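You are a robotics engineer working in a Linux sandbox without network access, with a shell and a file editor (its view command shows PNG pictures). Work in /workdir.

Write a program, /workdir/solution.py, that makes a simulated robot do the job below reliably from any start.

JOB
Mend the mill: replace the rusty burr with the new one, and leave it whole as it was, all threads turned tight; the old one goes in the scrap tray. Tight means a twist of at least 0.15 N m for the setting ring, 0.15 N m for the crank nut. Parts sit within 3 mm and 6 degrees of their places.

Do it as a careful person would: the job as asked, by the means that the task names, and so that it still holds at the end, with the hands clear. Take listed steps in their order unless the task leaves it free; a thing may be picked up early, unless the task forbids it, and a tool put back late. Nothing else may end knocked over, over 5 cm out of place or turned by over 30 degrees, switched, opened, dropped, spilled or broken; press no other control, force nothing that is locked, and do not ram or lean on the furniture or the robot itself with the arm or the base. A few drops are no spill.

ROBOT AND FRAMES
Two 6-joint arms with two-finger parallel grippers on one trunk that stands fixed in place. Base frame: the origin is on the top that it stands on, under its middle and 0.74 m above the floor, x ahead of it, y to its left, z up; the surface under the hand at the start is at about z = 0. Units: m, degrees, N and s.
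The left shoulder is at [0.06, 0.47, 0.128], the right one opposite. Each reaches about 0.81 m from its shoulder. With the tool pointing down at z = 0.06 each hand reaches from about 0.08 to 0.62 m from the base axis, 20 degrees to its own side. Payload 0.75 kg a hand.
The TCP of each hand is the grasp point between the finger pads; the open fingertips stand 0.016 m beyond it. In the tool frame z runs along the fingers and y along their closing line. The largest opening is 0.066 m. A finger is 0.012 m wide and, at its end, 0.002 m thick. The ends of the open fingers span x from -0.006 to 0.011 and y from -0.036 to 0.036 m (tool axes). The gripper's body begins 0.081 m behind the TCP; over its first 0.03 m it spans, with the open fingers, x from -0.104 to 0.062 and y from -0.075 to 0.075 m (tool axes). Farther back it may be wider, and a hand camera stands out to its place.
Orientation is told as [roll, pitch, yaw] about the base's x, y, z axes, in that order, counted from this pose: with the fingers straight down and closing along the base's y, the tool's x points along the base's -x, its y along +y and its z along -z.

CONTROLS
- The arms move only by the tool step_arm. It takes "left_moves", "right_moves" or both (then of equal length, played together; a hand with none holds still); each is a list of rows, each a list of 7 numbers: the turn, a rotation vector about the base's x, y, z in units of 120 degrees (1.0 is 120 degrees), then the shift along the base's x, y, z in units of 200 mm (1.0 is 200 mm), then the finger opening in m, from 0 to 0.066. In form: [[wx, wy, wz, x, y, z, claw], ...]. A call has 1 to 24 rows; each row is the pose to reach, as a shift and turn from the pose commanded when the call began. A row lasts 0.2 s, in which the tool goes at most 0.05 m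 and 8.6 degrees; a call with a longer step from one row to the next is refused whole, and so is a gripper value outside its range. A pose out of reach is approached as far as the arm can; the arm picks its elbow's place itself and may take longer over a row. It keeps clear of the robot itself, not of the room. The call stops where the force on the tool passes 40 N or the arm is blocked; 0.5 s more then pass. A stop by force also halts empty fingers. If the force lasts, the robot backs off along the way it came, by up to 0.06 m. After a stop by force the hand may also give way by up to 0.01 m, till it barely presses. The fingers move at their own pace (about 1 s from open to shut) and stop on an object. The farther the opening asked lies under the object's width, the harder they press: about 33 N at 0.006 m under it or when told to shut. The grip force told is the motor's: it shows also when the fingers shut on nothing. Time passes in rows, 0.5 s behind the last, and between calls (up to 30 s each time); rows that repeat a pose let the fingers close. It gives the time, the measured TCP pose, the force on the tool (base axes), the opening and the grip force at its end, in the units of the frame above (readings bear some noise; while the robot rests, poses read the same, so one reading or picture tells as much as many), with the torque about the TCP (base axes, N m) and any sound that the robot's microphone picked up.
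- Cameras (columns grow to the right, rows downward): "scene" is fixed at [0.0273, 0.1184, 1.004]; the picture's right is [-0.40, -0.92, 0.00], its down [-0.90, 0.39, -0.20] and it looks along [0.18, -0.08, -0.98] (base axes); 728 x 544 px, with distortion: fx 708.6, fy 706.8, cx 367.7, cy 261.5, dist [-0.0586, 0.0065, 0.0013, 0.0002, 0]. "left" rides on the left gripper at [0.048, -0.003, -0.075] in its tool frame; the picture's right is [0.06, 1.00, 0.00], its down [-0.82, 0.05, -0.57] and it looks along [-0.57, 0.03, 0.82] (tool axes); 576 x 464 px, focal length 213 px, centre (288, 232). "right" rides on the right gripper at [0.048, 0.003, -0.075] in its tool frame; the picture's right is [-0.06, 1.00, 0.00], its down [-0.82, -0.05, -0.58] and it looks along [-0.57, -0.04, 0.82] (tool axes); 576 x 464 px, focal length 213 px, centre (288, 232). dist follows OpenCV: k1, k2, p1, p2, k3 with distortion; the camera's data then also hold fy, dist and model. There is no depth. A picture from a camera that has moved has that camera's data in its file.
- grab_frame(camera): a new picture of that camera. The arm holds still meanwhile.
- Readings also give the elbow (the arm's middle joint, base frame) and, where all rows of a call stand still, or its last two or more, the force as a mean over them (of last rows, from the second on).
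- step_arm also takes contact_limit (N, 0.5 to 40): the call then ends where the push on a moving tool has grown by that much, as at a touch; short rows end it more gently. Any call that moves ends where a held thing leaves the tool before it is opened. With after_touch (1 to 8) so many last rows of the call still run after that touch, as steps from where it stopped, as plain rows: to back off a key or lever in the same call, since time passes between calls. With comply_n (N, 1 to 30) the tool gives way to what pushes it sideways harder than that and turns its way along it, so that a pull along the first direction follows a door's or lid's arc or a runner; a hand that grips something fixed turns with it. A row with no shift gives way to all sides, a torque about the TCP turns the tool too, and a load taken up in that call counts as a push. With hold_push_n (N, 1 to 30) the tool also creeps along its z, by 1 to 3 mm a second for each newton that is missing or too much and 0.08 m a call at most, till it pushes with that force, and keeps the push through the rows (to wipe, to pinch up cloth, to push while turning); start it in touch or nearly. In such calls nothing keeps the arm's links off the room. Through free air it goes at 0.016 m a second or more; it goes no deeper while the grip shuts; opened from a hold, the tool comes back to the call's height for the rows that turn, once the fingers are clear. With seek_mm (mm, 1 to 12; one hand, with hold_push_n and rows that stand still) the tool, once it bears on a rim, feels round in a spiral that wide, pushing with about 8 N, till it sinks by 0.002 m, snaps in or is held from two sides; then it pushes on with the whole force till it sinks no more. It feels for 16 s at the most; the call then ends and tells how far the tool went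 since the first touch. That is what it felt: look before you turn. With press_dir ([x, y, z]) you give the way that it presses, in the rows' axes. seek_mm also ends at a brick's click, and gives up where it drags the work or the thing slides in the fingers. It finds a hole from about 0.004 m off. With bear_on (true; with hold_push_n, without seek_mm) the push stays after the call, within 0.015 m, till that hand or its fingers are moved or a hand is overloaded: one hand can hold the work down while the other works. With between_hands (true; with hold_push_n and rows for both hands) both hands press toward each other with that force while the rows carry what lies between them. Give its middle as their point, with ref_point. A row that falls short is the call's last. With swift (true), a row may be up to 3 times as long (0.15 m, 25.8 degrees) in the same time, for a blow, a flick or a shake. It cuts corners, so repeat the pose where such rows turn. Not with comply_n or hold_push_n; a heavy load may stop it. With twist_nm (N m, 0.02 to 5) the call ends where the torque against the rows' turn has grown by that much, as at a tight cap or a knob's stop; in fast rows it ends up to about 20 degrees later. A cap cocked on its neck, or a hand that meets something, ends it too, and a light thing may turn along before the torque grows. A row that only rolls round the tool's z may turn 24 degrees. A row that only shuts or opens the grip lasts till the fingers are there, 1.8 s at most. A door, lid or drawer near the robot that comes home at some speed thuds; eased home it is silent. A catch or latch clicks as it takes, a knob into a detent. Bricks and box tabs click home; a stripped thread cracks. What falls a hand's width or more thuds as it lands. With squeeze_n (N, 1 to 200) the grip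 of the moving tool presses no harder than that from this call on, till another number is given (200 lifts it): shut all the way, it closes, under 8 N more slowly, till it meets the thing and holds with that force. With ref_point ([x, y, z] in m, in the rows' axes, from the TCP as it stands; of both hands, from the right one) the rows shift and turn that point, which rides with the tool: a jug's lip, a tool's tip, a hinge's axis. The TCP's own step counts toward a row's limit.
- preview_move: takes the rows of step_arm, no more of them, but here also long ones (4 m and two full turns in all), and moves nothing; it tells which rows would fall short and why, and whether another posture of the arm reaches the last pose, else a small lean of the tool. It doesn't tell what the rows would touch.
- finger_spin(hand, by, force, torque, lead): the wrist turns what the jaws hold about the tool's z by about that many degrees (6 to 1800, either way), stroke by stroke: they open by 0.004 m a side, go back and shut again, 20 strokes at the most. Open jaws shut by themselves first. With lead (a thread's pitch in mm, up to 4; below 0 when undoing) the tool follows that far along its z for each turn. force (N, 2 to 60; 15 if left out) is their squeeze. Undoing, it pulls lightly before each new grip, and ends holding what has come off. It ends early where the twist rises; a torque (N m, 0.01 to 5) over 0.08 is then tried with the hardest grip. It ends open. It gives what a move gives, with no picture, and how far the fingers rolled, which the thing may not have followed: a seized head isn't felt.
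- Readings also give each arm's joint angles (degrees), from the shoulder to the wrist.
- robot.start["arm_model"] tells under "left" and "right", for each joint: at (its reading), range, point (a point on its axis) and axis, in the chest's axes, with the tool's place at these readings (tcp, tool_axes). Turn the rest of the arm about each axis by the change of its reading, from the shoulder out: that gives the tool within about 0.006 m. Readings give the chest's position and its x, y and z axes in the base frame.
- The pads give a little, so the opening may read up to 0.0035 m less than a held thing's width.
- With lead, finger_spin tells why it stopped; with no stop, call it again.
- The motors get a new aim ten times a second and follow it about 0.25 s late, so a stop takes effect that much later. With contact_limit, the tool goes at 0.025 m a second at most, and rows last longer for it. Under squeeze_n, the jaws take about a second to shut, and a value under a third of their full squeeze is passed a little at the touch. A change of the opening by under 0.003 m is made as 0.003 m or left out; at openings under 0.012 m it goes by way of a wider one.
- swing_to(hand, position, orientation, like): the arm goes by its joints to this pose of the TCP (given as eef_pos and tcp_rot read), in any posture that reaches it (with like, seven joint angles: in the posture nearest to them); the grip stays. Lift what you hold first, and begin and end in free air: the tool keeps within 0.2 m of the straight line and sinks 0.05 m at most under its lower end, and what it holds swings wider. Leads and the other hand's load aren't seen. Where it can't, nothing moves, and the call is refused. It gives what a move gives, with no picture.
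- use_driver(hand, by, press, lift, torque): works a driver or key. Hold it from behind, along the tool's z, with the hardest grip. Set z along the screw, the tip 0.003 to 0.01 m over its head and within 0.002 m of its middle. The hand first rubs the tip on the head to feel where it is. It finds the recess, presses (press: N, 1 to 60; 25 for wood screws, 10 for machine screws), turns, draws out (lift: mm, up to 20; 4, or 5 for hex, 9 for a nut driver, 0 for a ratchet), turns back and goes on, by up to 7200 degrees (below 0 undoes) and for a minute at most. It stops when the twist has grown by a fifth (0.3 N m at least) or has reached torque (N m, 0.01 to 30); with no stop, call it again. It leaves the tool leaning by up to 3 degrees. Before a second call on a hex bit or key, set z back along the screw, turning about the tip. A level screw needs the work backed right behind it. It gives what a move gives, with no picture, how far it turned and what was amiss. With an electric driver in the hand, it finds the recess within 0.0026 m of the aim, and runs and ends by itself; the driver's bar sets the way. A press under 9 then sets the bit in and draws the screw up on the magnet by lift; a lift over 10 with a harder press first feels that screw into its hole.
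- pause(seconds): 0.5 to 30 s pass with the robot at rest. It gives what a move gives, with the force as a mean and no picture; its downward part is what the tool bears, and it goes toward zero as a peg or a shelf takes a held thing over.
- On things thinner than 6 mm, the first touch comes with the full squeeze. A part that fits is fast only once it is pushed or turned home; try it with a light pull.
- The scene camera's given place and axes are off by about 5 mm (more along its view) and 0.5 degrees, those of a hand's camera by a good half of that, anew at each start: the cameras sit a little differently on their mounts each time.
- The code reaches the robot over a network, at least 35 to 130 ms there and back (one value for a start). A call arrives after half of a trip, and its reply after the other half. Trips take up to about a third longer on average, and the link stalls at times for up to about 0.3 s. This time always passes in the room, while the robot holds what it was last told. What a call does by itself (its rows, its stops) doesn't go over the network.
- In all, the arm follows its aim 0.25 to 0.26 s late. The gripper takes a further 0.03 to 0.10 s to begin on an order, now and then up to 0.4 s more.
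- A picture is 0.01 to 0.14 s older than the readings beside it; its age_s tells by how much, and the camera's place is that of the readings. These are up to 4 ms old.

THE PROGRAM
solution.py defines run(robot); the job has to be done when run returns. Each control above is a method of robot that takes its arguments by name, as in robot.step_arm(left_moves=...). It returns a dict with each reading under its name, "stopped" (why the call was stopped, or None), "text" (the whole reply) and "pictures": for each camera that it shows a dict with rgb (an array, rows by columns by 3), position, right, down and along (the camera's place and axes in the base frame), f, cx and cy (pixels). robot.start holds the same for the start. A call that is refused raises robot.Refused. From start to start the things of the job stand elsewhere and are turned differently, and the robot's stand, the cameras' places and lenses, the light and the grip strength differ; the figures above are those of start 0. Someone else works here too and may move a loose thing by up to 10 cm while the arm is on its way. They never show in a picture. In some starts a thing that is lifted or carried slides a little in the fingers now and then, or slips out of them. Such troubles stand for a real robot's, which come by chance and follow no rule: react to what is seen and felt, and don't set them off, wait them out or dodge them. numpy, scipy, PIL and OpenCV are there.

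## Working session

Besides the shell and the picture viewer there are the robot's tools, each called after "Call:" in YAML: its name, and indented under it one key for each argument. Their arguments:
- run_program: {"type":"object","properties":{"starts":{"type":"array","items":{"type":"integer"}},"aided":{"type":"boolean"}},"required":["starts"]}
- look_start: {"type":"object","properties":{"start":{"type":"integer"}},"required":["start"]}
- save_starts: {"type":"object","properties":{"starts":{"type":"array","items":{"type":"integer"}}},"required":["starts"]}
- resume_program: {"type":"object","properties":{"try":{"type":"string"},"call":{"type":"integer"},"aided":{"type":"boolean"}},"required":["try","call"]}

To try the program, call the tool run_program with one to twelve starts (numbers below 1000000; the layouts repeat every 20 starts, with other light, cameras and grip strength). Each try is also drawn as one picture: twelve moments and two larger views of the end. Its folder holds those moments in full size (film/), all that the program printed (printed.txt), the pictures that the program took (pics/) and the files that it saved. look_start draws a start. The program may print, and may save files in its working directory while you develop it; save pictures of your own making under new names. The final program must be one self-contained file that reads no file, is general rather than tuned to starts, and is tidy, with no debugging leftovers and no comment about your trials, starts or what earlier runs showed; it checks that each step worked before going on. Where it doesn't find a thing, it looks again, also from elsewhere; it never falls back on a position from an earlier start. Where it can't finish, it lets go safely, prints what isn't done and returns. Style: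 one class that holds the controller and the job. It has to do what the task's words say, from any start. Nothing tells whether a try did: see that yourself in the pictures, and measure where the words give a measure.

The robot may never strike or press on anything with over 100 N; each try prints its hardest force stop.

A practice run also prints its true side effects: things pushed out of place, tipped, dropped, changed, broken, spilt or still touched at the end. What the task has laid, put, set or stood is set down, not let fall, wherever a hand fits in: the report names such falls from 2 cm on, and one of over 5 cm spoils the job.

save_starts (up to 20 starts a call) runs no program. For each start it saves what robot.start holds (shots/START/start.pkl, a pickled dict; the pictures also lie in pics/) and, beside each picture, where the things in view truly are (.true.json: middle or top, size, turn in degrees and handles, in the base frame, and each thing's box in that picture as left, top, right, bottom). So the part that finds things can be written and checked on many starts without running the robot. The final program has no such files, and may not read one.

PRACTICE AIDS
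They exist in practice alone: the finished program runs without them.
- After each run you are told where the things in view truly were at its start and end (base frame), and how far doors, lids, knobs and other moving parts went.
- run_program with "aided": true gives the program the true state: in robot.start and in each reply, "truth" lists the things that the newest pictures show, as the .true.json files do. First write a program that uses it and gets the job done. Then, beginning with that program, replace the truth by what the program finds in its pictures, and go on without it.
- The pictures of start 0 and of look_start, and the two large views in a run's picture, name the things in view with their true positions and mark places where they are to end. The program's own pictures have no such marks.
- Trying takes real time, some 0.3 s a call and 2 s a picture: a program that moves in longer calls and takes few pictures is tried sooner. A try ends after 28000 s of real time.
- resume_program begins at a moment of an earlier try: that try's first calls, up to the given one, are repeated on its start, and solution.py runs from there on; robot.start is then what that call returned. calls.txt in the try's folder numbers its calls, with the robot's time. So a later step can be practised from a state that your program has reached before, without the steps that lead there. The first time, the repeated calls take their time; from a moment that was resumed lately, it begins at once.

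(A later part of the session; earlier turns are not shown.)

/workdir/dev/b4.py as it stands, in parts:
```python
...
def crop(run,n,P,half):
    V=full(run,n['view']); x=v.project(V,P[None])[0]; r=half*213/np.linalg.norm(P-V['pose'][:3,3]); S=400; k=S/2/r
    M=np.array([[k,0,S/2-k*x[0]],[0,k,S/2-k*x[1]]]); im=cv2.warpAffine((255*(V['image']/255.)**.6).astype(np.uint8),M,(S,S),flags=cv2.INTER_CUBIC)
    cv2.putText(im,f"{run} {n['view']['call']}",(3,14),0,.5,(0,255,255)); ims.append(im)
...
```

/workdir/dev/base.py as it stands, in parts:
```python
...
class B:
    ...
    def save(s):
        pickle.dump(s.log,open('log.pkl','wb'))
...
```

Call:
run_program:
  starts: [224,225,226,227,228,229,230,231,232,233,234,235]

```text
start 224: the program ran to its end; ended at 1304 s after 1032 calls; force stops 0; side effects: none; picture: runs/053_start224/film.png
truly, at the start (base frame, m): spice mill box middle [0.341, -0.011, 0.08], turned 88.0 degrees; new burr middle [0.334, -0.295, 0.029], turned 15.0 degrees; mill crank middle [0.343, 0.031, 0.157], turned 88.0 degrees; setting ring middle [0.341, -0.011, 0.132], turned 88.0 degrees; crank nut middle [0.341, -0.011, 0.161], turned 88.0 degrees; rusty burr middle [0.341, -0.011, 0.091], turned 88.0 degrees; scrap tray top [0.272, 0.171, 0.004], turned 114.0 degrees; scrap tray middle [0.272, 0.171, 0.012], turned 114.0 degrees; mill parts board middle [0.294, -0.296, 0.009], turned 55.0 degrees
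truly, at the end (base frame, m): spice mill box middle [0.341, -0.009, 0.08], turned 86.0 degrees; new burr middle [0.341, -0.009, 0.091], turned 38.0 degrees; mill crank middle [0.342, 0.032, 0.157], turned 88.0 degrees; setting ring middle [0.341, -0.009, 0.132], turned 139.0 degrees; crank nut middle [0.341, -0.009, 0.161], turned -9.0 degrees; rusty burr middle [0.274, 0.167, 0.025], turned 92.0 degrees; scrap tray top [0.272, 0.171, 0.004], turned 114.0 degrees; mill parts board middle [0.295, -0.294, 0.009], turned 54.0 degrees; water bottle middle [0.25, -0.76, 0.167], turned -90.0 degrees; scrap tray middle [0.272, 0.171, 0.012], turned 114.0 degrees
The ring is tight, at a twist of 0.39 N m as felt.
Trouble: the right arm stopped: stopped in row 5 (right hand): the held thing left the tool; the commanded pose is now the measured one
The nut is tight, at a twist of 0.37 N m as felt.
The mill is mended.

start 225: the program ran to its end; ended at 1392 s after 1082 calls; force stops 0; side effects: none; picture: runs/053_start225/film.png
truly, at the start (base frame, m): spice mill box middle [0.252, 0.02, 0.08], turned 71.0 degrees; new burr middle [0.307, -0.28, 0.029], turned -79.0 degrees; mill crank middle [0.266, 0.06, 0.157], turned 71.0 degrees; setting ring middle [0.252, 0.02, 0.132], turned 71.0 degrees; crank nut middle [0.252, 0.02, 0.161], turned 71.0 degrees; rusty burr middle [0.252, 0.02, 0.091], turned 71.0 degrees; scrap tray top [0.321, 0.179, 0.004], turned 80.0 degrees; scrap tray middle [0.321, 0.179, 0.012], turned 80.0 degrees; mill parts board middle [0.306, -0.312, 0.009], turned 114.0 degrees
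truly, at the end (base frame, m): spice mill box middle [0.252, 0.022, 0.08], turned 69.0 degrees; new burr middle [0.252, 0.022, 0.091], turned -51.0 degrees; mill spring middle [0.252, 0.022, 0.12], turned 125.0 degrees; mill crank middle [0.269, 0.06, 0.157], turned 65.0 degrees; setting ring middle [0.252, 0.022, 0.132], turned 117.0 degrees; crank nut middle [0.252, 0.022, 0.161], turned -21.0 degrees; rusty burr middle [0.32, 0.178, 0.025], turned 89.0 degrees; scrap tray top [0.321, 0.179, 0.004], turned 80.0 degrees; mill parts board middle [0.306, -0.312, 0.009], turned 114.0 degrees; water bottle middle [0.25, -0.76, 0.167], turned -90.0 degrees; scrap tray middle [0.321, 0.179, 0.012], turned 80.0 degrees
Trouble: the spring is not between the fingers
The ring is tight, at a twist of 0.40 N m as felt.
The nut is tight, at a twist of 0.32 N m as felt.
The mill is mended.

start 226: the program ran to its end; ended at 1244 s after 1023 calls; force stops 0; side effects: none; picture: runs/053_start226/film.png
truly, at the start (base frame, m): spice mill box middle [0.236, -0.053, 0.08], turned 51.0 degrees; new burr middle [0.201, -0.255, 0.029], turned 107.0 degrees; mill crank middle [0.263, -0.021, 0.157], turned 51.0 degrees; setting ring middle [0.236, -0.053, 0.132], turned 51.0 degrees; crank nut middle [0.236, -0.053, 0.161], turned 51.0 degrees; rusty burr middle [0.236, -0.053, 0.091], turned 51.0 degrees; scrap tray top [0.293, 0.122, 0.004], turned 78.0 degrees; scrap tray middle [0.293, 0.122, 0.012], turned 78.0 degrees; mill parts board middle [0.245, -0.297, 0.009], turned 83.0 degrees
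truly, at the end (base frame, m): spice mill box middle [0.237, -0.052, 0.08], turned 51.0 degrees; new burr middle [0.236, -0.052, 0.091], turned 116.0 degrees; mill crank middle [0.264, -0.02, 0.157], turned 50.0 degrees; setting ring middle [0.237, -0.052, 0.132], turned 105.0 degrees; crank nut middle [0.237, -0.052, 0.161], turned -46.0 degrees; rusty burr middle [0.292, 0.12, 0.025], turned 66.0 degrees; scrap tray top [0.293, 0.122, 0.004], turned 78.0 degrees; mill parts board middle [0.245, -0.296, 0.009], turned 83.0 degrees; scrap tray middle [0.293, 0.122, 0.012], turned 78.0 degrees
The ring is tight, at a twist of 0.42 N m as felt.
The nut is tight, at a twist of 0.33 N m as felt.
The mill is mended.

start 227: the program ran to its end; ended at 1276 s after 1018 calls; force stops 0; side effects: none; picture: runs/053_start227/film.png
truly, at the start (base frame, m): spice mill box middle [0.162, -0.028, 0.08], turned 132.0 degrees; new burr middle [0.194, -0.272, 0.029], turned 29.0 degrees; mill crank middle [0.134, 0.003, 0.157], turned 132.0 degrees; setting ring middle [0.162, -0.028, 0.132], turned 132.0 degrees; crank nut middle [0.162, -0.028, 0.161], turned 132.0 degrees; rusty burr middle [0.162, -0.028, 0.091], turned 132.0 degrees; scrap tray top [0.335, 0.171, 0.004], turned 68.0 degrees; scrap tray middle [0.335, 0.171, 0.012], turned 68.0 degrees; mill parts board middle [0.279, -0.265, 0.009], turned 88.0 degrees
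truly, at the end (base frame, m): spice mill box middle [0.163, -0.027, 0.08], turned 132.0 degrees; new burr middle [0.162, -0.026, 0.091], turned 49.0 degrees; mill crank middle [0.134, 0.003, 0.157], turned 133.0 degrees; setting ring middle [0.163, -0.027, 0.132], turned -174.0 degrees; crank nut middle [0.163, -0.027, 0.161], turned 58.0 degrees; rusty burr middle [0.336, 0.168, 0.025], turned 168.0 degrees; scrap tray top [0.335, 0.171, 0.004], turned 68.0 degrees; water bottle middle [0.25, -0.76, 0.167], turned -90.0 degrees; mill parts board middle [0.278, -0.262, 0.009], turned 88.0 degrees; scrap tray middle [0.335, 0.171, 0.012], turned 68.0 degrees
Trouble: the right arm stopped: stopped in row 24 (right hand): the held thing left the tool; the commanded pose is now the measured one
The ring is tight, at a twist of 0.36 N m as felt.
The nut is tight, at a twist of 0.36 N m as felt.
The mill is mended.

start 228: the program ran to its end; ended at 1241 s after 1012 calls; force stops 0; side effects: none; picture: runs/053_start228/film.png
truly, at the start (base frame, m): spice mill box middle [0.22, -0.029, 0.08], turned 88.0 degrees; new burr middle [0.205, -0.213, 0.029], turned -116.0 degrees; mill crank middle [0.221, 0.013, 0.157], turned 88.0 degrees; setting ring middle [0.22, -0.029, 0.132], turned 88.0 degrees; crank nut middle [0.22, -0.029, 0.161], turned 88.0 degrees; rusty burr middle [0.22, -0.029, 0.091], turned 88.0 degrees; scrap tray top [0.314, 0.157, 0.004], turned 96.0 degrees; mill parts board middle [0.284, -0.235, 0.009], turned 104.0 degrees; scrap tray middle [0.314, 0.157, 0.012], turned 96.0 degrees
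truly, at the end (base frame, m): spice mill box middle [0.22, -0.028, 0.08], turned 88.0 degrees; new burr middle [0.22, -0.027, 0.091], turned -107.0 degrees; mill crank middle [0.222, 0.014, 0.157], turned 88.0 degrees; setting ring middle [0.22, -0.028, 0.132], turned 42.0 degrees; crank nut middle [0.22, -0.028, 0.161], turned 11.0 degrees; rusty burr middle [0.313, 0.156, 0.025], turned 110.0 degrees; scrap tray top [0.314, 0.157, 0.004], turned 96.0 degrees; water bottle middle [0.25, -0.76, 0.167], turned -90.0 degrees; mill parts board middle [0.284, -0.235, 0.009], turned 104.0 degrees; scrap tray middle [0.314, 0.157, 0.012], turned 96.0 degrees
The ring is tight, at a twist of 0.35 N m as felt.
The nut is tight, at a twist of 0.37 N m as felt.
The mill is mended.

start 229: the program ran to its end; ended at 1343 s after 1044 calls; force stops 0; side effects: none; picture: runs/053_start229/film.png
truly, at the start (base frame, m): spice mill box middle [0.213, 0.007, 0.08], turned 36.0 degrees; new burr middle [0.373, -0.187, 0.029], turned 19.0 degrees; mill crank middle [0.247, 0.032, 0.157], turned 36.0 degrees; setting ring middle [0.213, 0.007, 0.132], turned 36.0 degrees; crank nut middle [0.213, 0.007, 0.161], turned 36.0 degrees; rusty burr middle [0.213, 0.007, 0.091], turned 36.0 degrees; scrap tray top [0.314, 0.174, 0.004], turned 90.0 degrees; scrap tray middle [0.314, 0.174, 0.012], turned 90.0 degrees; mill parts board middle [0.366, -0.244, 0.009], turned 87.0 degrees
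truly, at the end (base frame, m): spice mill box middle [0.213, 0.008, 0.08], turned 36.0 degrees; new burr middle [0.213, 0.008, 0.091], turned 49.0 degrees; mill crank middle [0.247, 0.032, 0.157], turned 36.0 degrees; setting ring middle [0.213, 0.008, 0.132], turned -154.0 degrees; crank nut middle [0.213, 0.008, 0.161], turned -69.0 degrees; rusty burr middle [0.314, 0.171, 0.025], turned 57.0 degrees; scrap tray top [0.314, 0.174, 0.004], turned 90.0 degrees; water bottle middle [0.25, -0.76, 0.167], turned -90.0 degrees; mill parts board middle [0.366, -0.243, 0.009], turned 87.0 degrees; scrap tray middle [0.314, 0.174, 0.012], turned 90.0 degrees
The ring is tight, at a twist of 0.44 N m as felt.
The nut is tight, at a twist of 0.34 N m as felt.
The mill is mended.

start 230: the program ran to its end; ended at 1521 s after 1235 calls; force stops 0; side effects: none; picture: runs/053_start230/film.png
truly, at the start (base frame, m): spice mill box middle [0.373, -0.006, 0.08], turned 110.0 degrees; new burr middle [0.322, -0.179, 0.029], turned -177.0 degrees; mill crank middle [0.359, 0.033, 0.157], turned 110.0 degrees; setting ring middle [0.373, -0.006, 0.132], turned 110.0 degrees; crank nut middle [0.373, -0.006, 0.161], turned 110.0 degrees; rusty burr middle [0.373, -0.006, 0.091], turned 110.0 degrees; scrap tray top [0.346, 0.182, 0.004], turned 126.0 degrees; scrap tray middle [0.346, 0.182, 0.012], turned 126.0 degrees; mill parts board middle [0.366, -0.291, 0.009], turned 77.0 degrees
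truly, at the end (base frame, m): spice mill box middle [0.373, -0.006, 0.08], turned 111.0 degrees; new burr middle [0.374, -0.006, 0.091], turned -169.0 degrees; mill crank middle [0.359, 0.033, 0.157], turned 111.0 degrees; setting ring middle [0.373, -0.006, 0.132], turned 169.0 degrees; crank nut middle [0.373, -0.006, 0.161], turned 143.0 degrees; rusty burr middle [0.346, 0.18, 0.025], turned 121.0 degrees; scrap tray top [0.346, 0.182, 0.004], turned 126.0 degrees; mill parts board middle [0.366, -0.291, 0.009], turned 77.0 degrees; water bottle middle [0.35, -0.76, 0.167], turned -90.0 degrees; scrap tray middle [0.346, 0.182, 0.012], turned 126.0 degrees
The ring is tight, at a twist of 0.32 N m as felt.
Trouble: the right arm stopped: stopped in row 5 (right hand): the held thing left the tool; the commanded pose is now the measured one
The nut is tight, at a twist of 0.36 N m as felt.
The mill is mended.

start 231: the program ran to its end; ended at 1307 s after 1094 calls; force stops 0; side effects: none; picture: runs/053_start231/film.png
truly, at the start (base frame, m): spice mill box middle [0.284, -0.022, 0.08], turned 115.0 degrees; new burr middle [0.31, -0.183, 0.029], turned -23.0 degrees; mill spring middle [0.284, -0.022, 0.12], turned 115.0 degrees; mill crank middle [0.266, 0.016, 0.157], turned 115.0 degrees; setting ring middle [0.284, -0.022, 0.132], turned 115.0 degrees; crank nut middle [0.284, -0.022, 0.161], turned 115.0 degrees; rusty burr middle [0.284, -0.022, 0.091], turned 115.0 degrees; scrap tray top [0.249, 0.191, 0.004], turned 118.0 degrees; scrap tray middle [0.249, 0.191, 0.012], turned 118.0 degrees; mill parts board middle [0.275, -0.276, 0.009], turned 89.0 degrees
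truly, at the end (base frame, m): spice mill box middle [0.285, -0.022, 0.08], turned 116.0 degrees; new burr middle [0.285, -0.022, 0.091], turned -11.0 degrees; mill crank middle [0.267, 0.016, 0.157], turned 115.0 degrees; setting ring middle [0.285, -0.022, 0.132], turned 173.0 degrees; crank nut middle [0.285, -0.022, 0.161], turned 16.0 degrees; rusty burr middle [0.25, 0.186, 0.025], turned 125.0 degrees; scrap tray top [0.249, 0.191, 0.004], turned 118.0 degrees; water bottle middle [0.25, -0.76, 0.167], turned -90.0 degrees; mill parts board middle [0.275, -0.275, 0.009], turned 89.0 degrees; scrap tray middle [0.249, 0.191, 0.012], turned 118.0 degrees
The ring is tight, at a twist of 0.39 N m as felt.
The nut is tight, at a twist of 0.34 N m as felt.
The mill is mended.

start 232: the program ran to its end; ended at 1342 s after 1119 calls; force stops 0; side effects: none; picture: runs/053_start232/film.png
truly, at the start (base frame, m): spice mill box middle [0.174, -0.013, 0.08], turned 123.0 degrees; new burr middle [0.209, -0.173, 0.029], turned 131.0 degrees; mill crank middle [0.151, 0.022, 0.157], turned 123.0 degrees; setting ring middle [0.174, -0.013, 0.132], turned 123.0 degrees; crank nut middle [0.174, -0.013, 0.161], turned 123.0 degrees; rusty burr middle [0.174, -0.013, 0.091], turned 123.0 degrees; scrap tray top [0.318, 0.153, 0.004], turned 104.0 degrees; scrap tray middle [0.318, 0.153, 0.012], turned 104.0 degrees; mill parts board middle [0.296, -0.257, 0.009], turned 97.0 degrees
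truly, at the end (base frame, m): spice mill box middle [0.174, -0.012, 0.08], turned 123.0 degrees; new burr middle [0.174, -0.012, 0.091], turned 148.0 degrees; mill crank middle [0.151, 0.023, 0.157], turned 124.0 degrees; setting ring middle [0.174, -0.012, 0.132], turned 179.0 degrees; crank nut middle [0.174, -0.012, 0.161], turned 22.0 degrees; rusty burr middle [0.317, 0.15, 0.025], turned 147.0 degrees; scrap tray top [0.318, 0.153, 0.004], turned 104.0 degrees; water bottle middle [0.25, -0.76, 0.167], turned -90.0 degrees; mill parts board middle [0.296, -0.256, 0.009], turned 97.0 degrees; scrap tray middle [0.318, 0.153, 0.012], turned 104.0 degrees
The ring is tight, at a twist of 0.35 N m as felt.
The nut is tight, at a twist of 0.31 N m as felt.
The mill is mended.

start 233: the program ran to its end; ended at 1335 s after 1111 calls; force stops 0; side effects: none; picture: runs/053_start233/film.png
truly, at the start (base frame, m): spice mill box middle [0.276, -0.026, 0.08], turned 19.0 degrees; new burr middle [0.224, -0.319, 0.029], turned -178.0 degrees; mill spring middle [0.276, -0.026, 0.12], turned 19.0 degrees; mill crank middle [0.316, -0.013, 0.157], turned 19.0 degrees; setting ring middle [0.276, -0.026, 0.132], turned 19.0 degrees; crank nut middle [0.276, -0.026, 0.161], turned 19.0 degrees; rusty burr middle [0.276, -0.026, 0.091], turned 19.0 degrees; scrap tray top [0.298, 0.153, 0.004], turned 63.0 degrees; scrap tray middle [0.298, 0.153, 0.012], turned 63.0 degrees; mill parts board middle [0.279, -0.285, 0.009], turned 112.0 degrees
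truly, at the end (base frame, m): spice mill box middle [0.277, -0.025, 0.08], turned 19.0 degrees; new burr middle [0.277, -0.025, 0.091], turned -157.0 degrees; mill crank middle [0.316, -0.013, 0.157], turned 17.0 degrees; setting ring middle [0.277, -0.025, 0.132], turned -8.0 degrees; crank nut middle [0.277, -0.025, 0.161], turned -55.0 degrees; rusty burr middle [0.299, 0.149, 0.025], turned 33.0 degrees; scrap tray top [0.298, 0.153, 0.004], turned 63.0 degrees; mill parts board middle [0.28, -0.289, 0.009], turned 113.0 degrees; water bottle middle [0.25, -0.76, 0.167], turned -90.0 degrees; scrap tray middle [0.298, 0.153, 0.012], turned 63.0 degrees
The ring is tight, at a twist of 0.38 N m as felt.
The nut is tight, at a twist of 0.37 N m as felt.
The mill is mended.

start 234: the program ran to its end; ended at 1266 s after 1022 calls; force stops 0; side effects: none; picture: runs/053_start234/film.png
truly, at the start (base frame, m): spice mill box middle [0.161, 0.013, 0.08], turned 55.0 degrees; new burr middle [0.313, -0.217, 0.029], turned -17.0 degrees; mill spring middle [0.161, 0.013, 0.12], turned 55.0 degrees; mill crank middle [0.185, 0.047, 0.157], turned 55.0 degrees; setting ring middle [0.161, 0.013, 0.132], turned 55.0 degrees; crank nut middle [0.161, 0.013, 0.161], turned 55.0 degrees; rusty burr middle [0.161, 0.013, 0.091], turned 55.0 degrees; scrap tray top [0.279, 0.194, 0.004], turned 66.0 degrees; mill parts board middle [0.267, -0.23, 0.009], turned 55.0 degrees; scrap tray middle [0.279, 0.194, 0.012], turned 66.0 degrees
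truly, at the end (base frame, m): spice mill box middle [0.161, 0.014, 0.08], turned 55.0 degrees; new burr middle [0.162, 0.014, 0.091], turned 16.0 degrees; mill crank middle [0.186, 0.047, 0.157], turned 54.0 degrees; setting ring middle [0.161, 0.014, 0.132], turned 111.0 degrees; crank nut middle [0.161, 0.014, 0.161], turned -24.0 degrees; rusty burr middle [0.282, 0.194, 0.025], turned 84.0 degrees; scrap tray top [0.279, 0.194, 0.004], turned 66.0 degrees; mill parts board middle [0.267, -0.23, 0.009], turned 55.0 degrees; scrap tray middle [0.279, 0.194, 0.012], turned 66.0 degrees
The ring is tight, at a twist of 0.44 N m as felt.
The nut is tight, at a twist of 0.35 N m as felt.
The mill is mended.

start 235: the program ran to its end; ended at 1416 s after 1089 calls; force stops 0; side effects: none; picture: runs/053_start235/film.png
truly, at the start (base frame, m): spice mill box middle [0.256, -0.017, 0.08], turned 116.0 degrees; new burr middle [0.223, -0.243, 0.029], turned -126.0 degrees; mill spring middle [0.256, -0.017, 0.12], turned 116.0 degrees; mill crank middle [0.238, 0.021, 0.157], turned 116.0 degrees; setting ring middle [0.256, -0.017, 0.132], turned 116.0 degrees; crank nut middle [0.256, -0.017, 0.161], turned 116.0 degrees; rusty burr middle [0.256, -0.017, 0.091], turned 116.0 degrees; scrap tray top [0.318, 0.16, 0.004], turned 115.0 degrees; scrap tray middle [0.318, 0.16, 0.012], turned 115.0 degrees; mill parts board middle [0.289, -0.236, 0.009], turned 88.0 degrees
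truly, at the end (base frame, m): spice mill box middle [0.258, -0.017, 0.08], turned 118.0 degrees; new burr middle [0.258, -0.016, 0.091], turned -114.0 degrees; mill crank middle [0.239, 0.02, 0.157], turned 117.0 degrees; setting ring middle [0.258, -0.017, 0.132], turned 178.0 degrees; crank nut middle [0.258, -0.017, 0.161], turned 57.0 degrees; rusty burr middle [0.319, 0.157, 0.025], turned 135.0 degrees; scrap tray top [0.318, 0.16, 0.004], turned 115.0 degrees; water bottle middle [0.25, -0.76, 0.167], turned -90.0 degrees; mill parts board middle [0.289, -0.235, 0.009], turned 88.0 degrees; scrap tray middle [0.318, 0.16, 0.012], turned 115.0 degrees
The ring is tight, at a twist of 0.41 N m as felt.
The nut is tight, at a twist of 0.33 N m as felt.
The mill is mended.
```

```bash
cd /workdir && cmp solution.py solution_053.py && cmp solution.py runs/053_start235/solution.py && echo same; python3 - <<'EOF'
import numpy as np, glob
from PIL import Image, ImageDraw
# true end poses as reported: mill x,y,yaw | burr x,y,z | crank x,y,z,yaw | ring z | nut z | rusty x,y | tray x,y
E={224:((.341,-.009,86),(.341,-.009),(.342,.032,88),(.274,.167),(.272,.171)),
225:((.252,.022,69),(.252,.022),(.269,.06,65),(.32,.178),(.321,.179)),
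226:((.237,-.052,51),(.236,-.052),(.264,-.02,50),(.292,.12),(.293,.122)),
227:((.163,-.027,132),(.162,-.026),(.134,.003,133),(.336,.168),(.335,.171)),
228:((.22,-.028,88),(.22,-.027),(.222,.014,88),(.313,.156),(.314,.157)),
229:((.213,.008,36),(.213,.008),(.247,.032,36),(.314,.171),(.314,.174)),
230:((.373,-.006,111),(.374,-.006),(.359,.033,111),(.346,.18),(.346,.182)),
231:((.285,-.022,116),(.285,-.022),(.267,.016,115),(.25,.186),(.249,.191)),
232:((.174,-.012,123),(.174,-.012),(.151,.023,124),(.317,.15),(.318,.153)),
233:((.277,-.025,19),(.277,-.025),(.316,-.013,17),(.299,.149),(.298,.153)),
234:((.161,.014,55),(.162,.014),(.186,.047,54),(.282,.194),(.279,.194)),
235:((.258,-.017,118),(.258,-.016),(.239,.02,117),(.319,.157),(.318,.16))}
for s,(m,b,c,r,t) in E.items():
    a=np.radians(m[2]); e=np.array(m[:2])+.042*np.array([np.cos(a),np.sin(a)])
    print(s,'burr %.1f mm'%(1e3*np.hypot(*(np.array(b)-m[:2]))),'crank %.1f mm %+d deg'%(1e3*np.hypot(*(e-c[:2])),c[2]-m[2]),'rusty from tray middle %.1f mm'%(1e3*np.hypot(*(np.array(r)-t))))
W=Image.new('RGB',(4*480,3*400))
for i,s in enumerate(E):
    f=sorted(glob.glob(f'runs/053_start{s}/pics/*_right.png'),key=lambda f:int(f.split('/')[-1].split('_')[0]))[-1]
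    im=Image.open(f).convert('RGB').crop((108,70,468,370)).resize((480,400)); ImageDraw.Draw(im).text((5,5),str(s),fill='yellow'); W.paste(im,((i%4)*480,(i//4)*400))
W.save('/tmp/ends.png')
EOF
ls runs/053_start225/pics | grep png | sort -n | tail -14 | tr '\n' ' '; tail -75 runs/053_start225/calls.txt | tr '\n' ';'
```

```text
same
224 burr 0.0 mm crank 2.1 mm +2 deg rusty from tray middle 4.5 mm
225 burr 0.0 mm crank 2.3 mm -4 deg rusty from tray middle 1.4 mm
226 burr 1.0 mm crank 0.9 mm -1 deg rusty from tray middle 2.2 mm
227 burr 1.4 mm crank 1.5 mm +1 deg rusty from tray middle 3.2 mm
228 burr 1.0 mm crank 0.5 mm +0 deg rusty from tray middle 1.4 mm
229 burr 0.0 mm crank 0.7 mm +0 deg rusty from tray middle 3.0 mm
230 burr 1.0 mm crank 1.1 mm +0 deg rusty from tray middle 2.0 mm
231 burr 0.0 mm crank 0.5 mm -1 deg rusty from tray middle 5.1 mm
232 burr 0.0 mm crank 0.3 mm +1 deg rusty from tray middle 3.2 mm
233 burr 0.0 mm crank 1.8 mm -2 deg rusty from tray middle 4.1 mm
234 burr 1.0 mm crank 1.7 mm -1 deg rusty from tray middle 3.0 mm
235 burr 1.0 mm crank 0.7 mm -1 deg rusty from tray middle 3.2 mm
930_right.png 951_right.png 971_right.png 993_right.png 1016_right.png 1034_right.png 1047_right.png 1063_right.png 1083_right.png 1094_right.png 1099_right.png 1106_right.png 1123_right.png 1139_right.png 1008 1307.5 s step_arm;1009 1309.0 s step_arm;1010 1310.4 s step_arm;1011 1311.8 s step_arm;1012 1313.0 s step_arm;1013 1314.2 s step_arm;1014 1315.5 s step_arm;1015 1316.7 s step_arm;1016 1318.0 s step_arm;1017 1319.2 s step_arm;1018 1320.0 s step_arm;1019 1321.0 s step_arm;1020 1322.1 s step_arm;1021 1323.3 s step_arm;1022 1324.5 s step_arm;1023 1325.3 s swing_to;1024 1327.8 s step_arm;1025 1327.9 s grab_frame;1026 1330.4 s step_arm;1027 1331.4 s step_arm;1028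 1332.4 s step_arm;1029 1334.4 s step_arm;1030 1335.8 s step_arm;1031 1336.9 s step_arm;1032 1337.7 s step_arm;1033 1338.7 s step_arm;1034 1339.6 s swing_to;1035 1341.2 s step_arm;1036 1341.3 s grab_frame;1037 1342.4 s step_arm;1038 1343.5 s step_arm;1039 1344.3 s swing_to;1040 1345.6 s step_arm;1041 1345.7 s grab_frame;1042 1346.7 s step_arm;1043 1348.1 s step_arm;1044 1350.0 s step_arm;1045 1352.7 s step_arm;1046 1353.5 s swing_to;1047 1353.6 s grab_frame;1048 1354.8 s step_arm;1049 1355.8 s step_arm;1050 1356.9 s step_arm;1051 1358.3 s step_arm;1052 1359.5 s step_arm;1053 1360.8 s step_arm;1054 1362.0 s step_arm;1055 1363.2 s step_arm;1056 1364.5 s step_arm;1057 1365.7 s step_arm;1058 1367.0 s step_arm;1059 1368.0 s step_arm;1060 1369.0 s step_arm;1061 1369.8 s step_arm;1062 1371.7 s step_arm;1063 1372.5 s swing_to;1064 1372.6 s grab_frame;1065 1373.8 s step_arm;1066 1374.9 s step_arm;1067 1375.9 s step_arm;1068 1377.1 s step_arm;1069 1378.2 s step_arm;1070 1379.2 s step_arm;1071 1380.2 s step_arm;1072 1381.2 s step_arm;1073 1382.1 s step_arm;1074 1383.1 s step_arm;1075 1384.1 s step_arm;1076 1385.4 s step_arm;1077 1386.4 s step_arm;1078 1387.2 s swing_to;1079 1388.5 s step_arm;1080 1388.6 s grab_frame;1081 1389.9 s step_arm;1082 1392.0 s swing_to;
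```

View /tmp/ends.png

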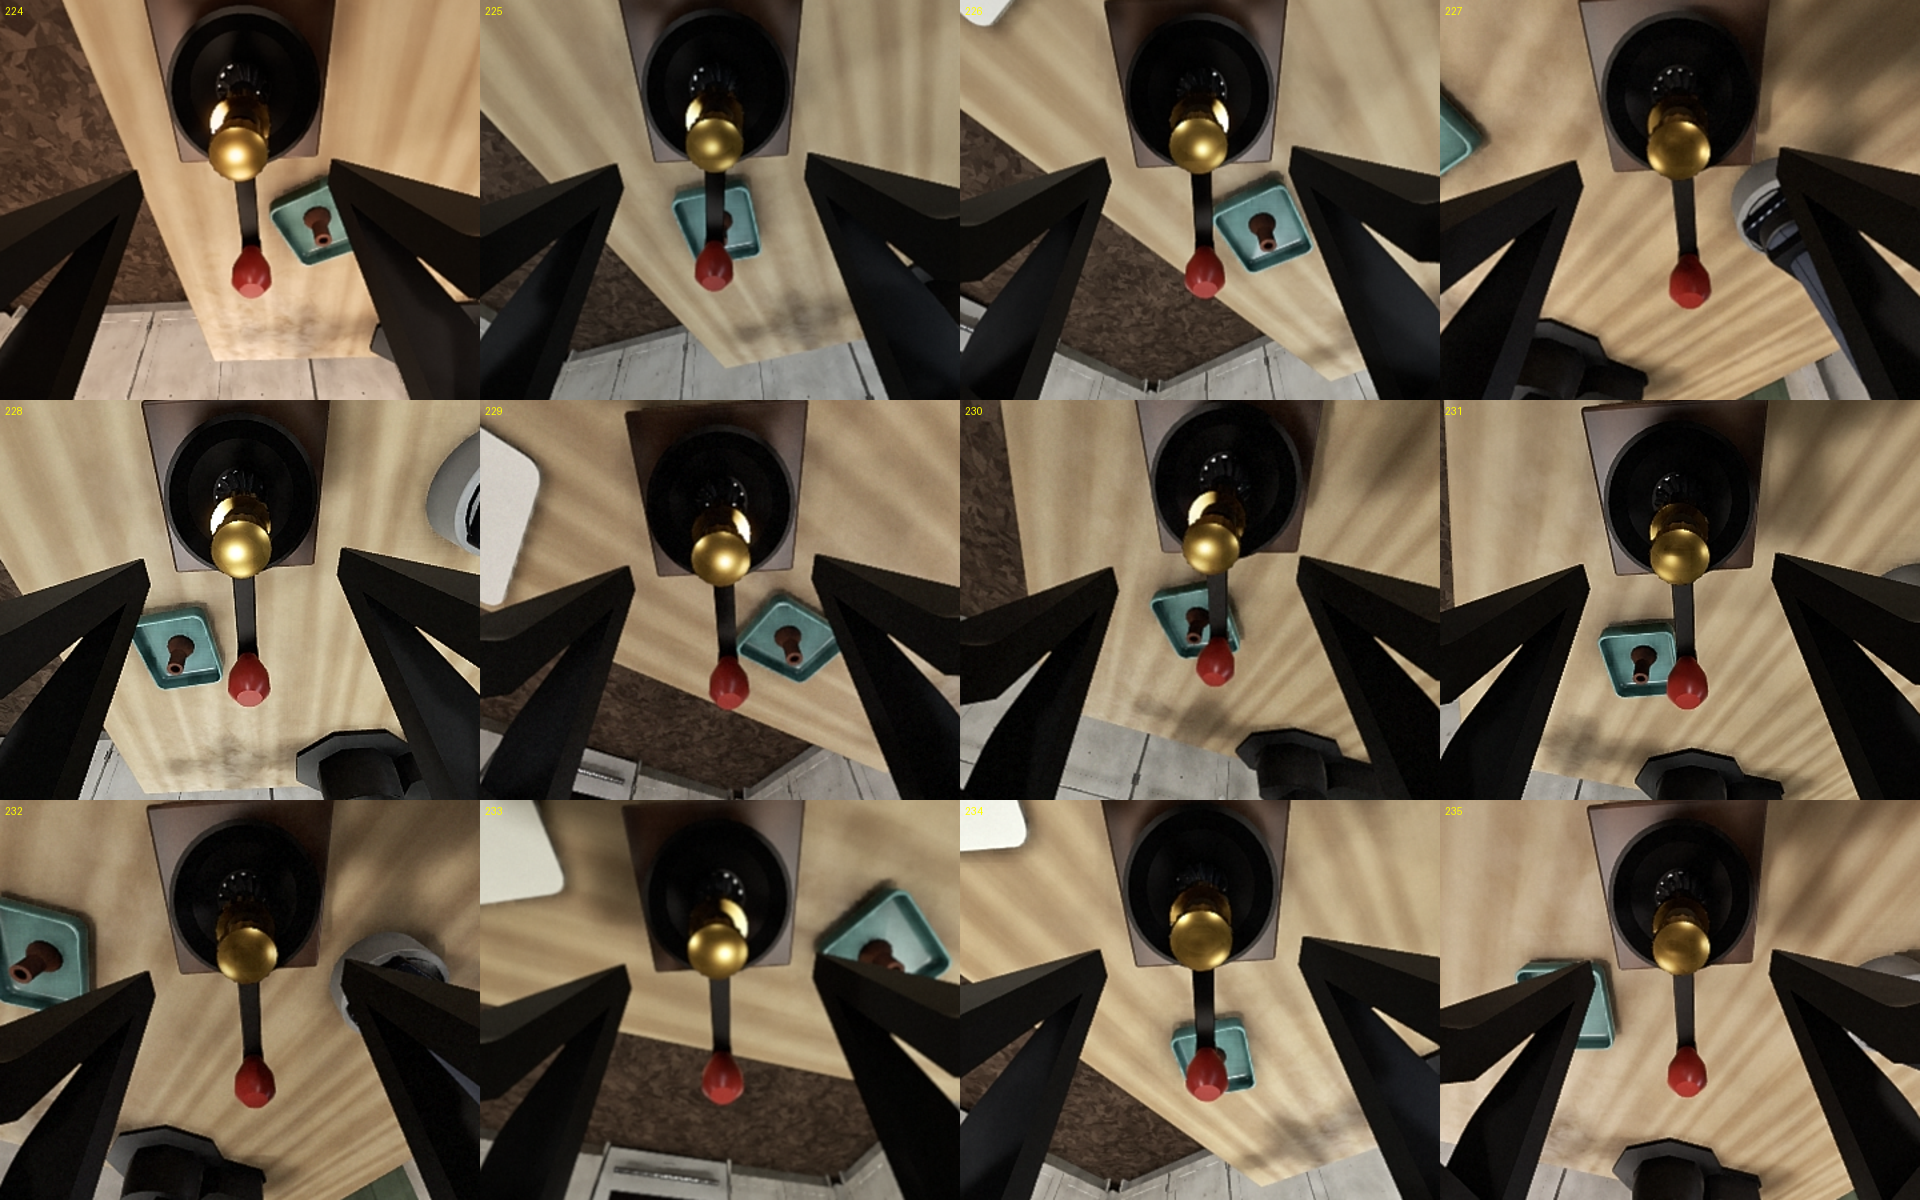

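View /workdir/runs/053_start225/film.png

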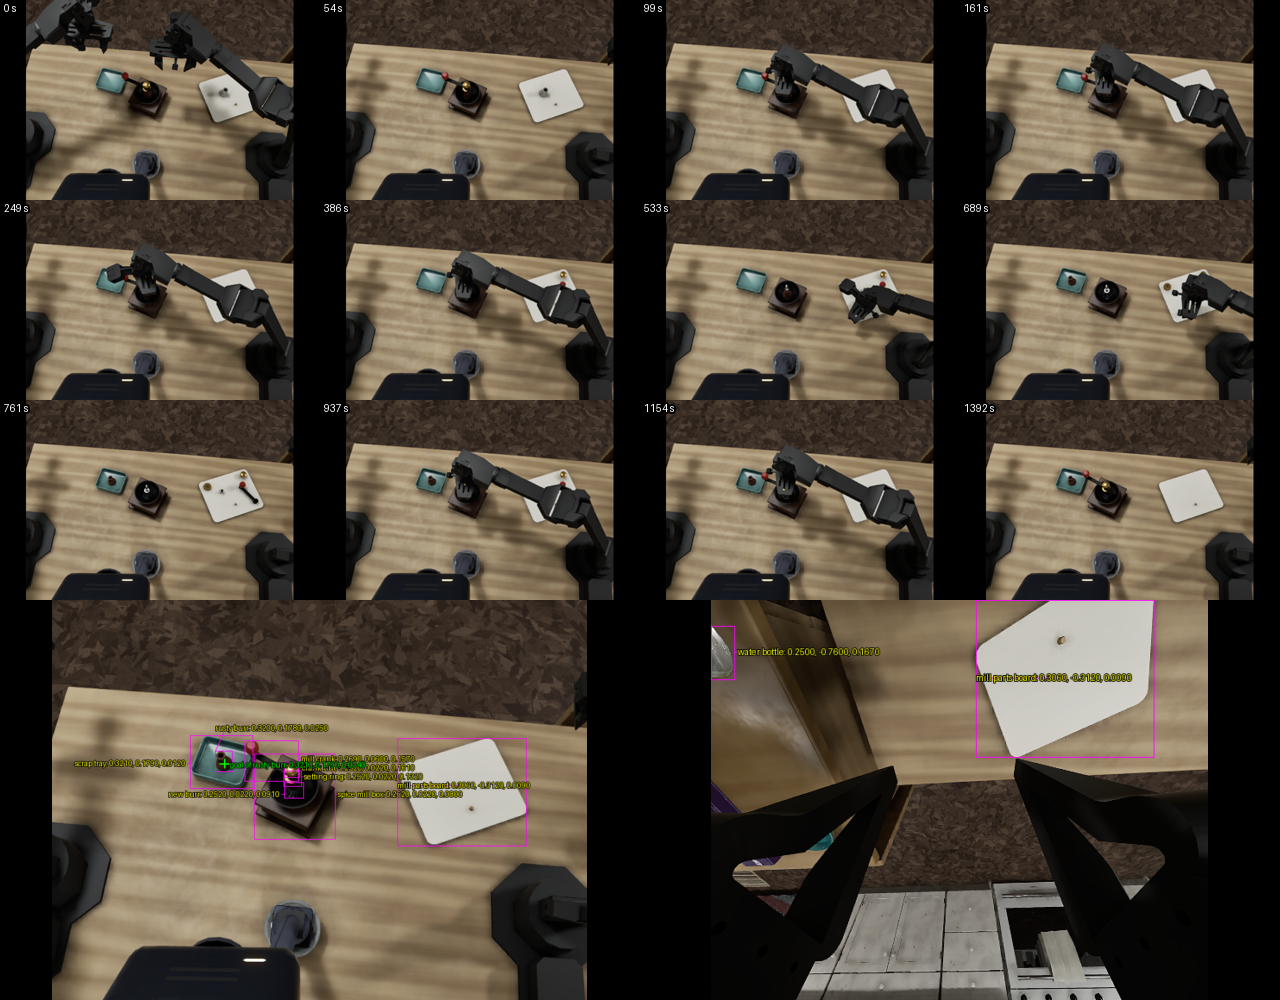

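```bash
cd /workdir && python3 - <<'EOF'
import glob
from PIL import Image, ImageDraw
num=lambda f:int(f.split('/')[-1].split('_')[0])
print(sorted(glob.glob('runs/053_start224/film/*')))
W=Image.new('RGB',(4*480,4*359))
for i,s in enumerate(range(224,236)):
    fs=[f for f in sorted(glob.glob(f'runs/053_start{s}/film/*.png')) if 'scene' in f] or sorted(glob.glob(f'runs/053_start{s}/film/*.png'))
    im=Image.open(fs[-1]).convert('RGB').resize((480,359)); ImageDraw.Draw(im).text((5,5),f'{s} end',fill='yellow'); W.paste(im,((i%4)*480,(i//4)*359))
for i,s in enumerate((224,225,227,230)):
    print(s,[num(f) for f in sorted(glob.glob(f'runs/053_start{s}/pics/*_scene.png'),key=num)])
W.crop((0,0,1920,3*359)).save('/tmp/ends2.png')
rows=[]
for s in (224,225,227,230):
    P=sorted(glob.glob(f'runs/053_start{s}/pics/*.png'),key=num)
    k=next(i for i,f in enumerate(P) if 'scene' in f and num(f)>120 and 'right' in P[i-1])
    rows.append((s,[P[k-1],P[k],P[k+2]]))
W=Image.new('RGB',(3*520,4*400))
for r,(s,fs) in enumerate(rows):
    for c,f in enumerate(fs):
        im=Image.open(f).convert('RGB').resize((520,400)); ImageDraw.Draw(im).text((5,5),f'{s} {f.split("/")[-1]}',fill='yellow'); W.paste(im,(c*520,r*400))
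W.save('/tmp/mishaps.png')
EOF
```

```text
['runs/053_start224/film/00_0s.png', 'runs/053_start224/film/01_51s.png', 'runs/053_start224/film/02_97s.png', 'runs/053_start224/film/03_152s.png', 'runs/053_start224/film/04_234s.png', 'runs/053_start224/film/05_357s.png', 'runs/053_start224/film/06_494s.png', 'runs/053_start224/film/07_640s.png', 'runs/053_start224/film/08_788s.png', 'runs/053_start224/film/09_928s.png', 'runs/053_start224/film/10_1089s.png', 'runs/053_start224/film/11_1304s.png']
224 [0, 3, 6, 37, 518, 788, 806, 810]
225 [0, 3, 6, 37, 525, 599, 625, 629]
227 [0, 3, 6, 37, 276, 516]
230 [0, 3, 6, 37, 566, 893, 929, 933]
```

View /tmp/ends2.png

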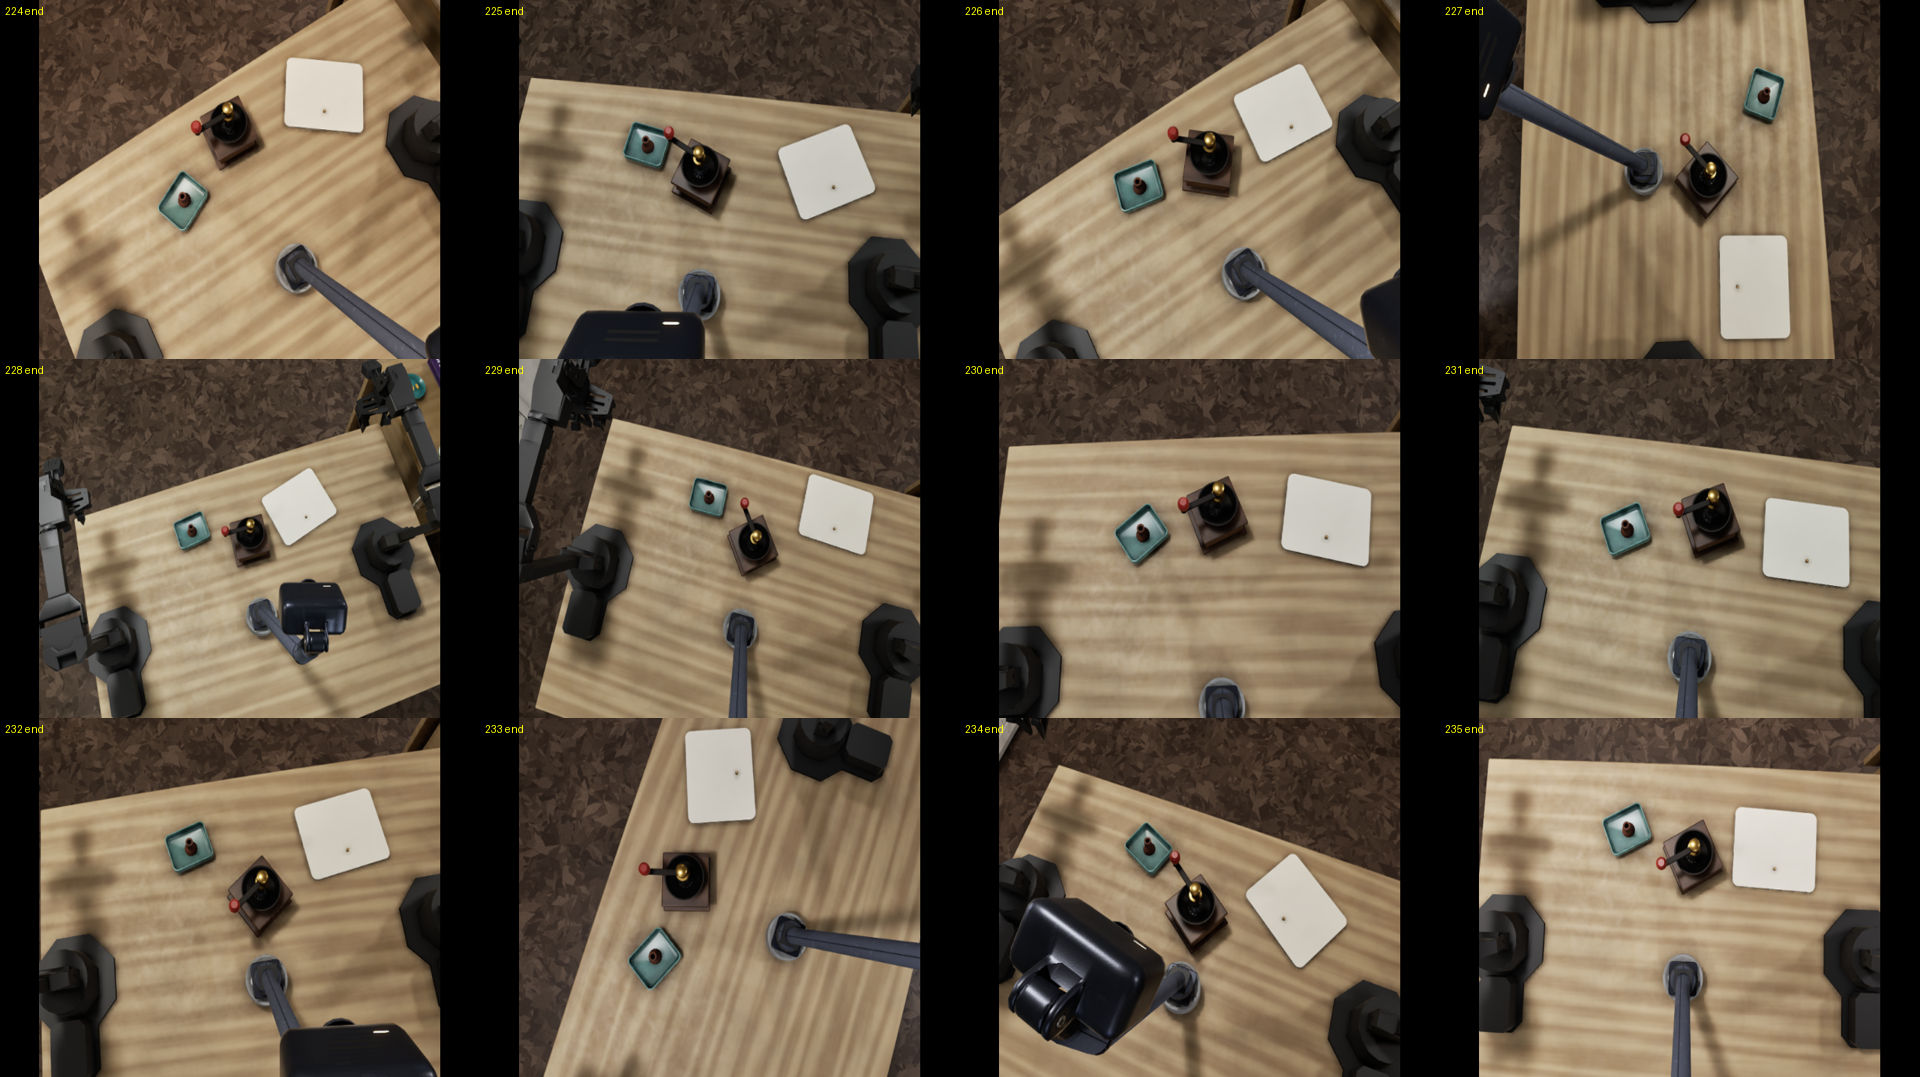

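View /tmp/mishaps.png

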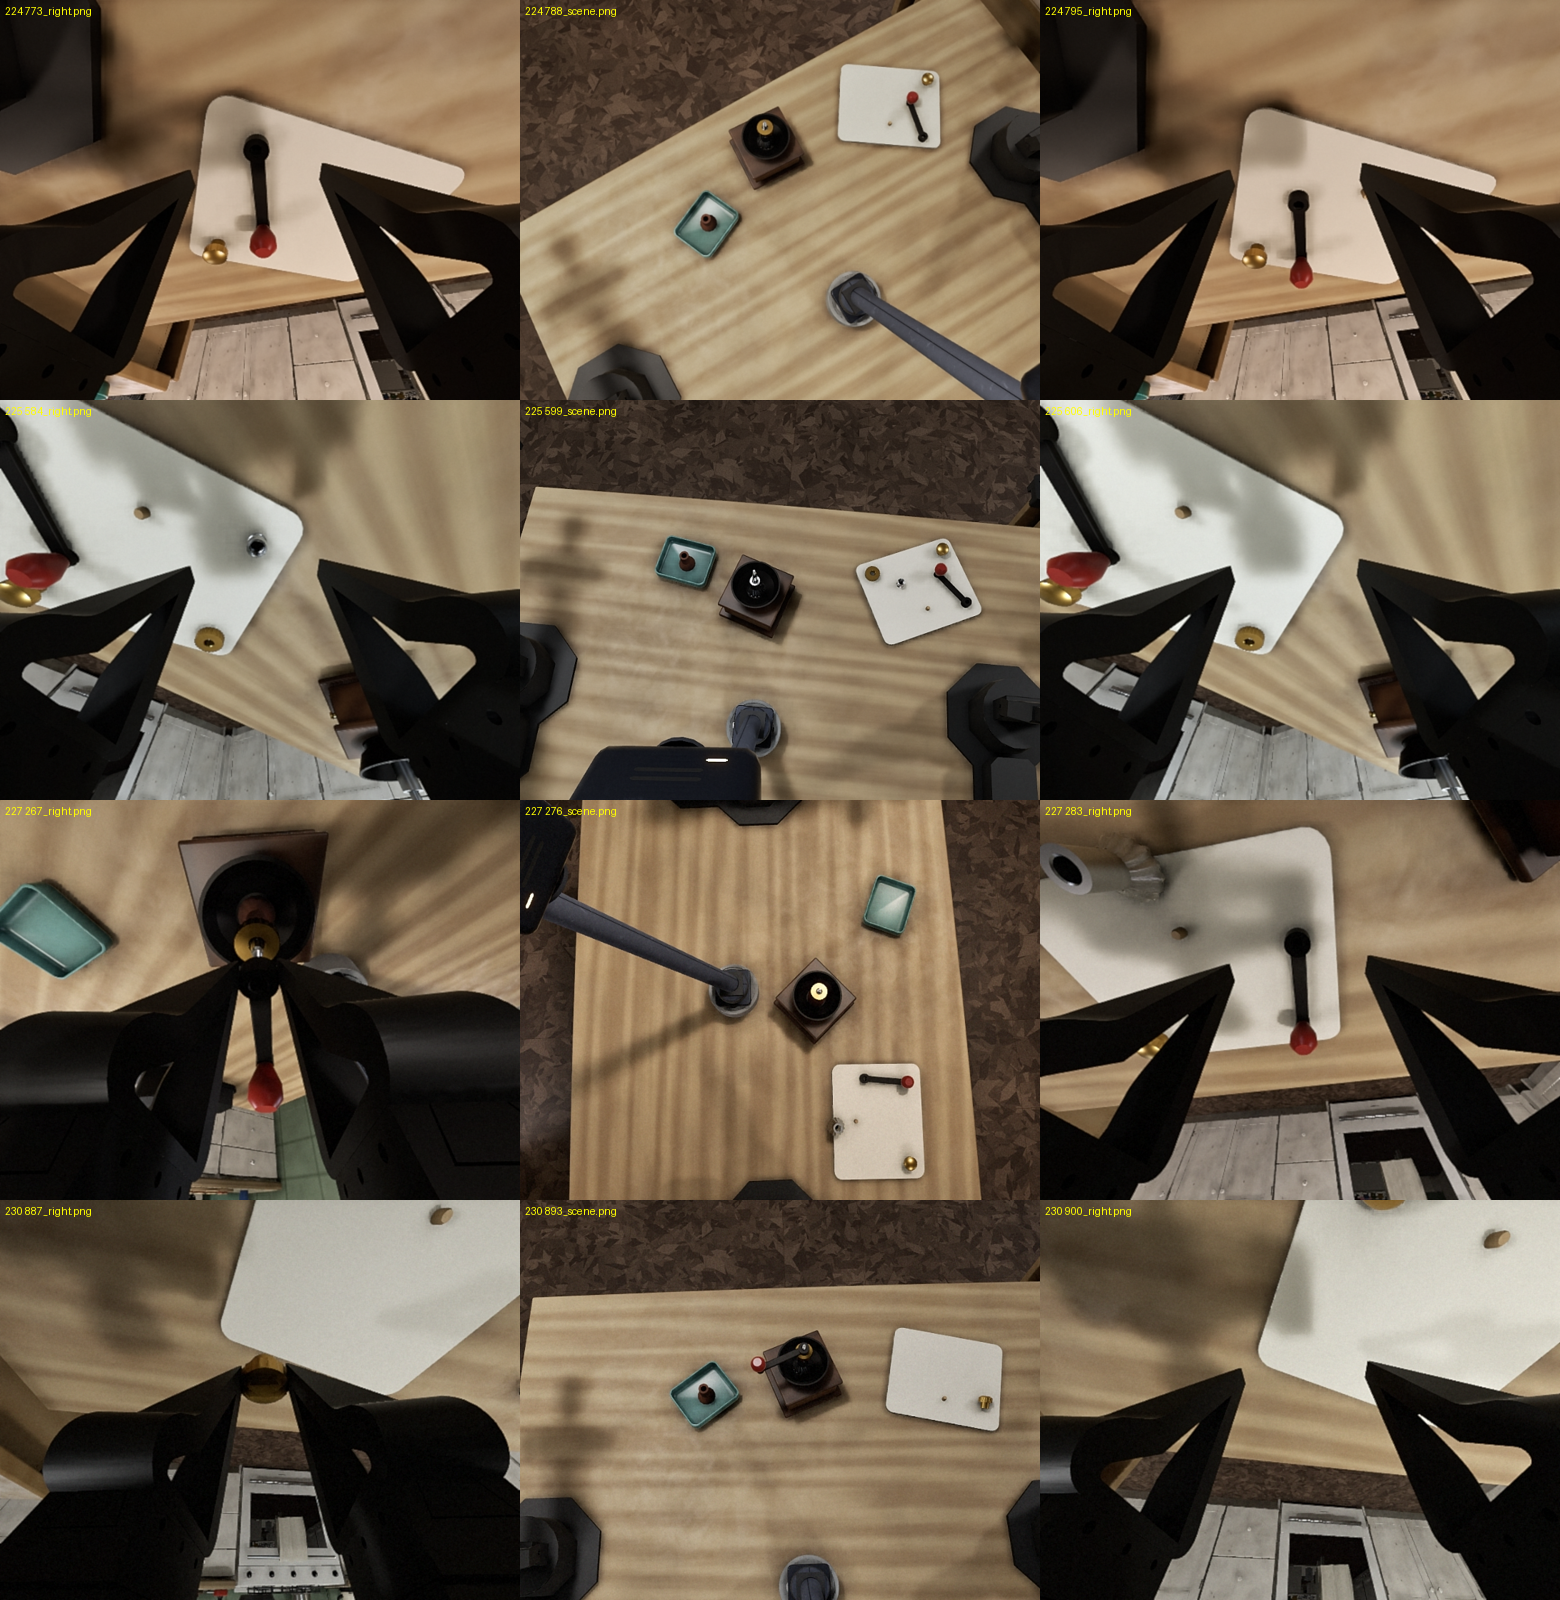

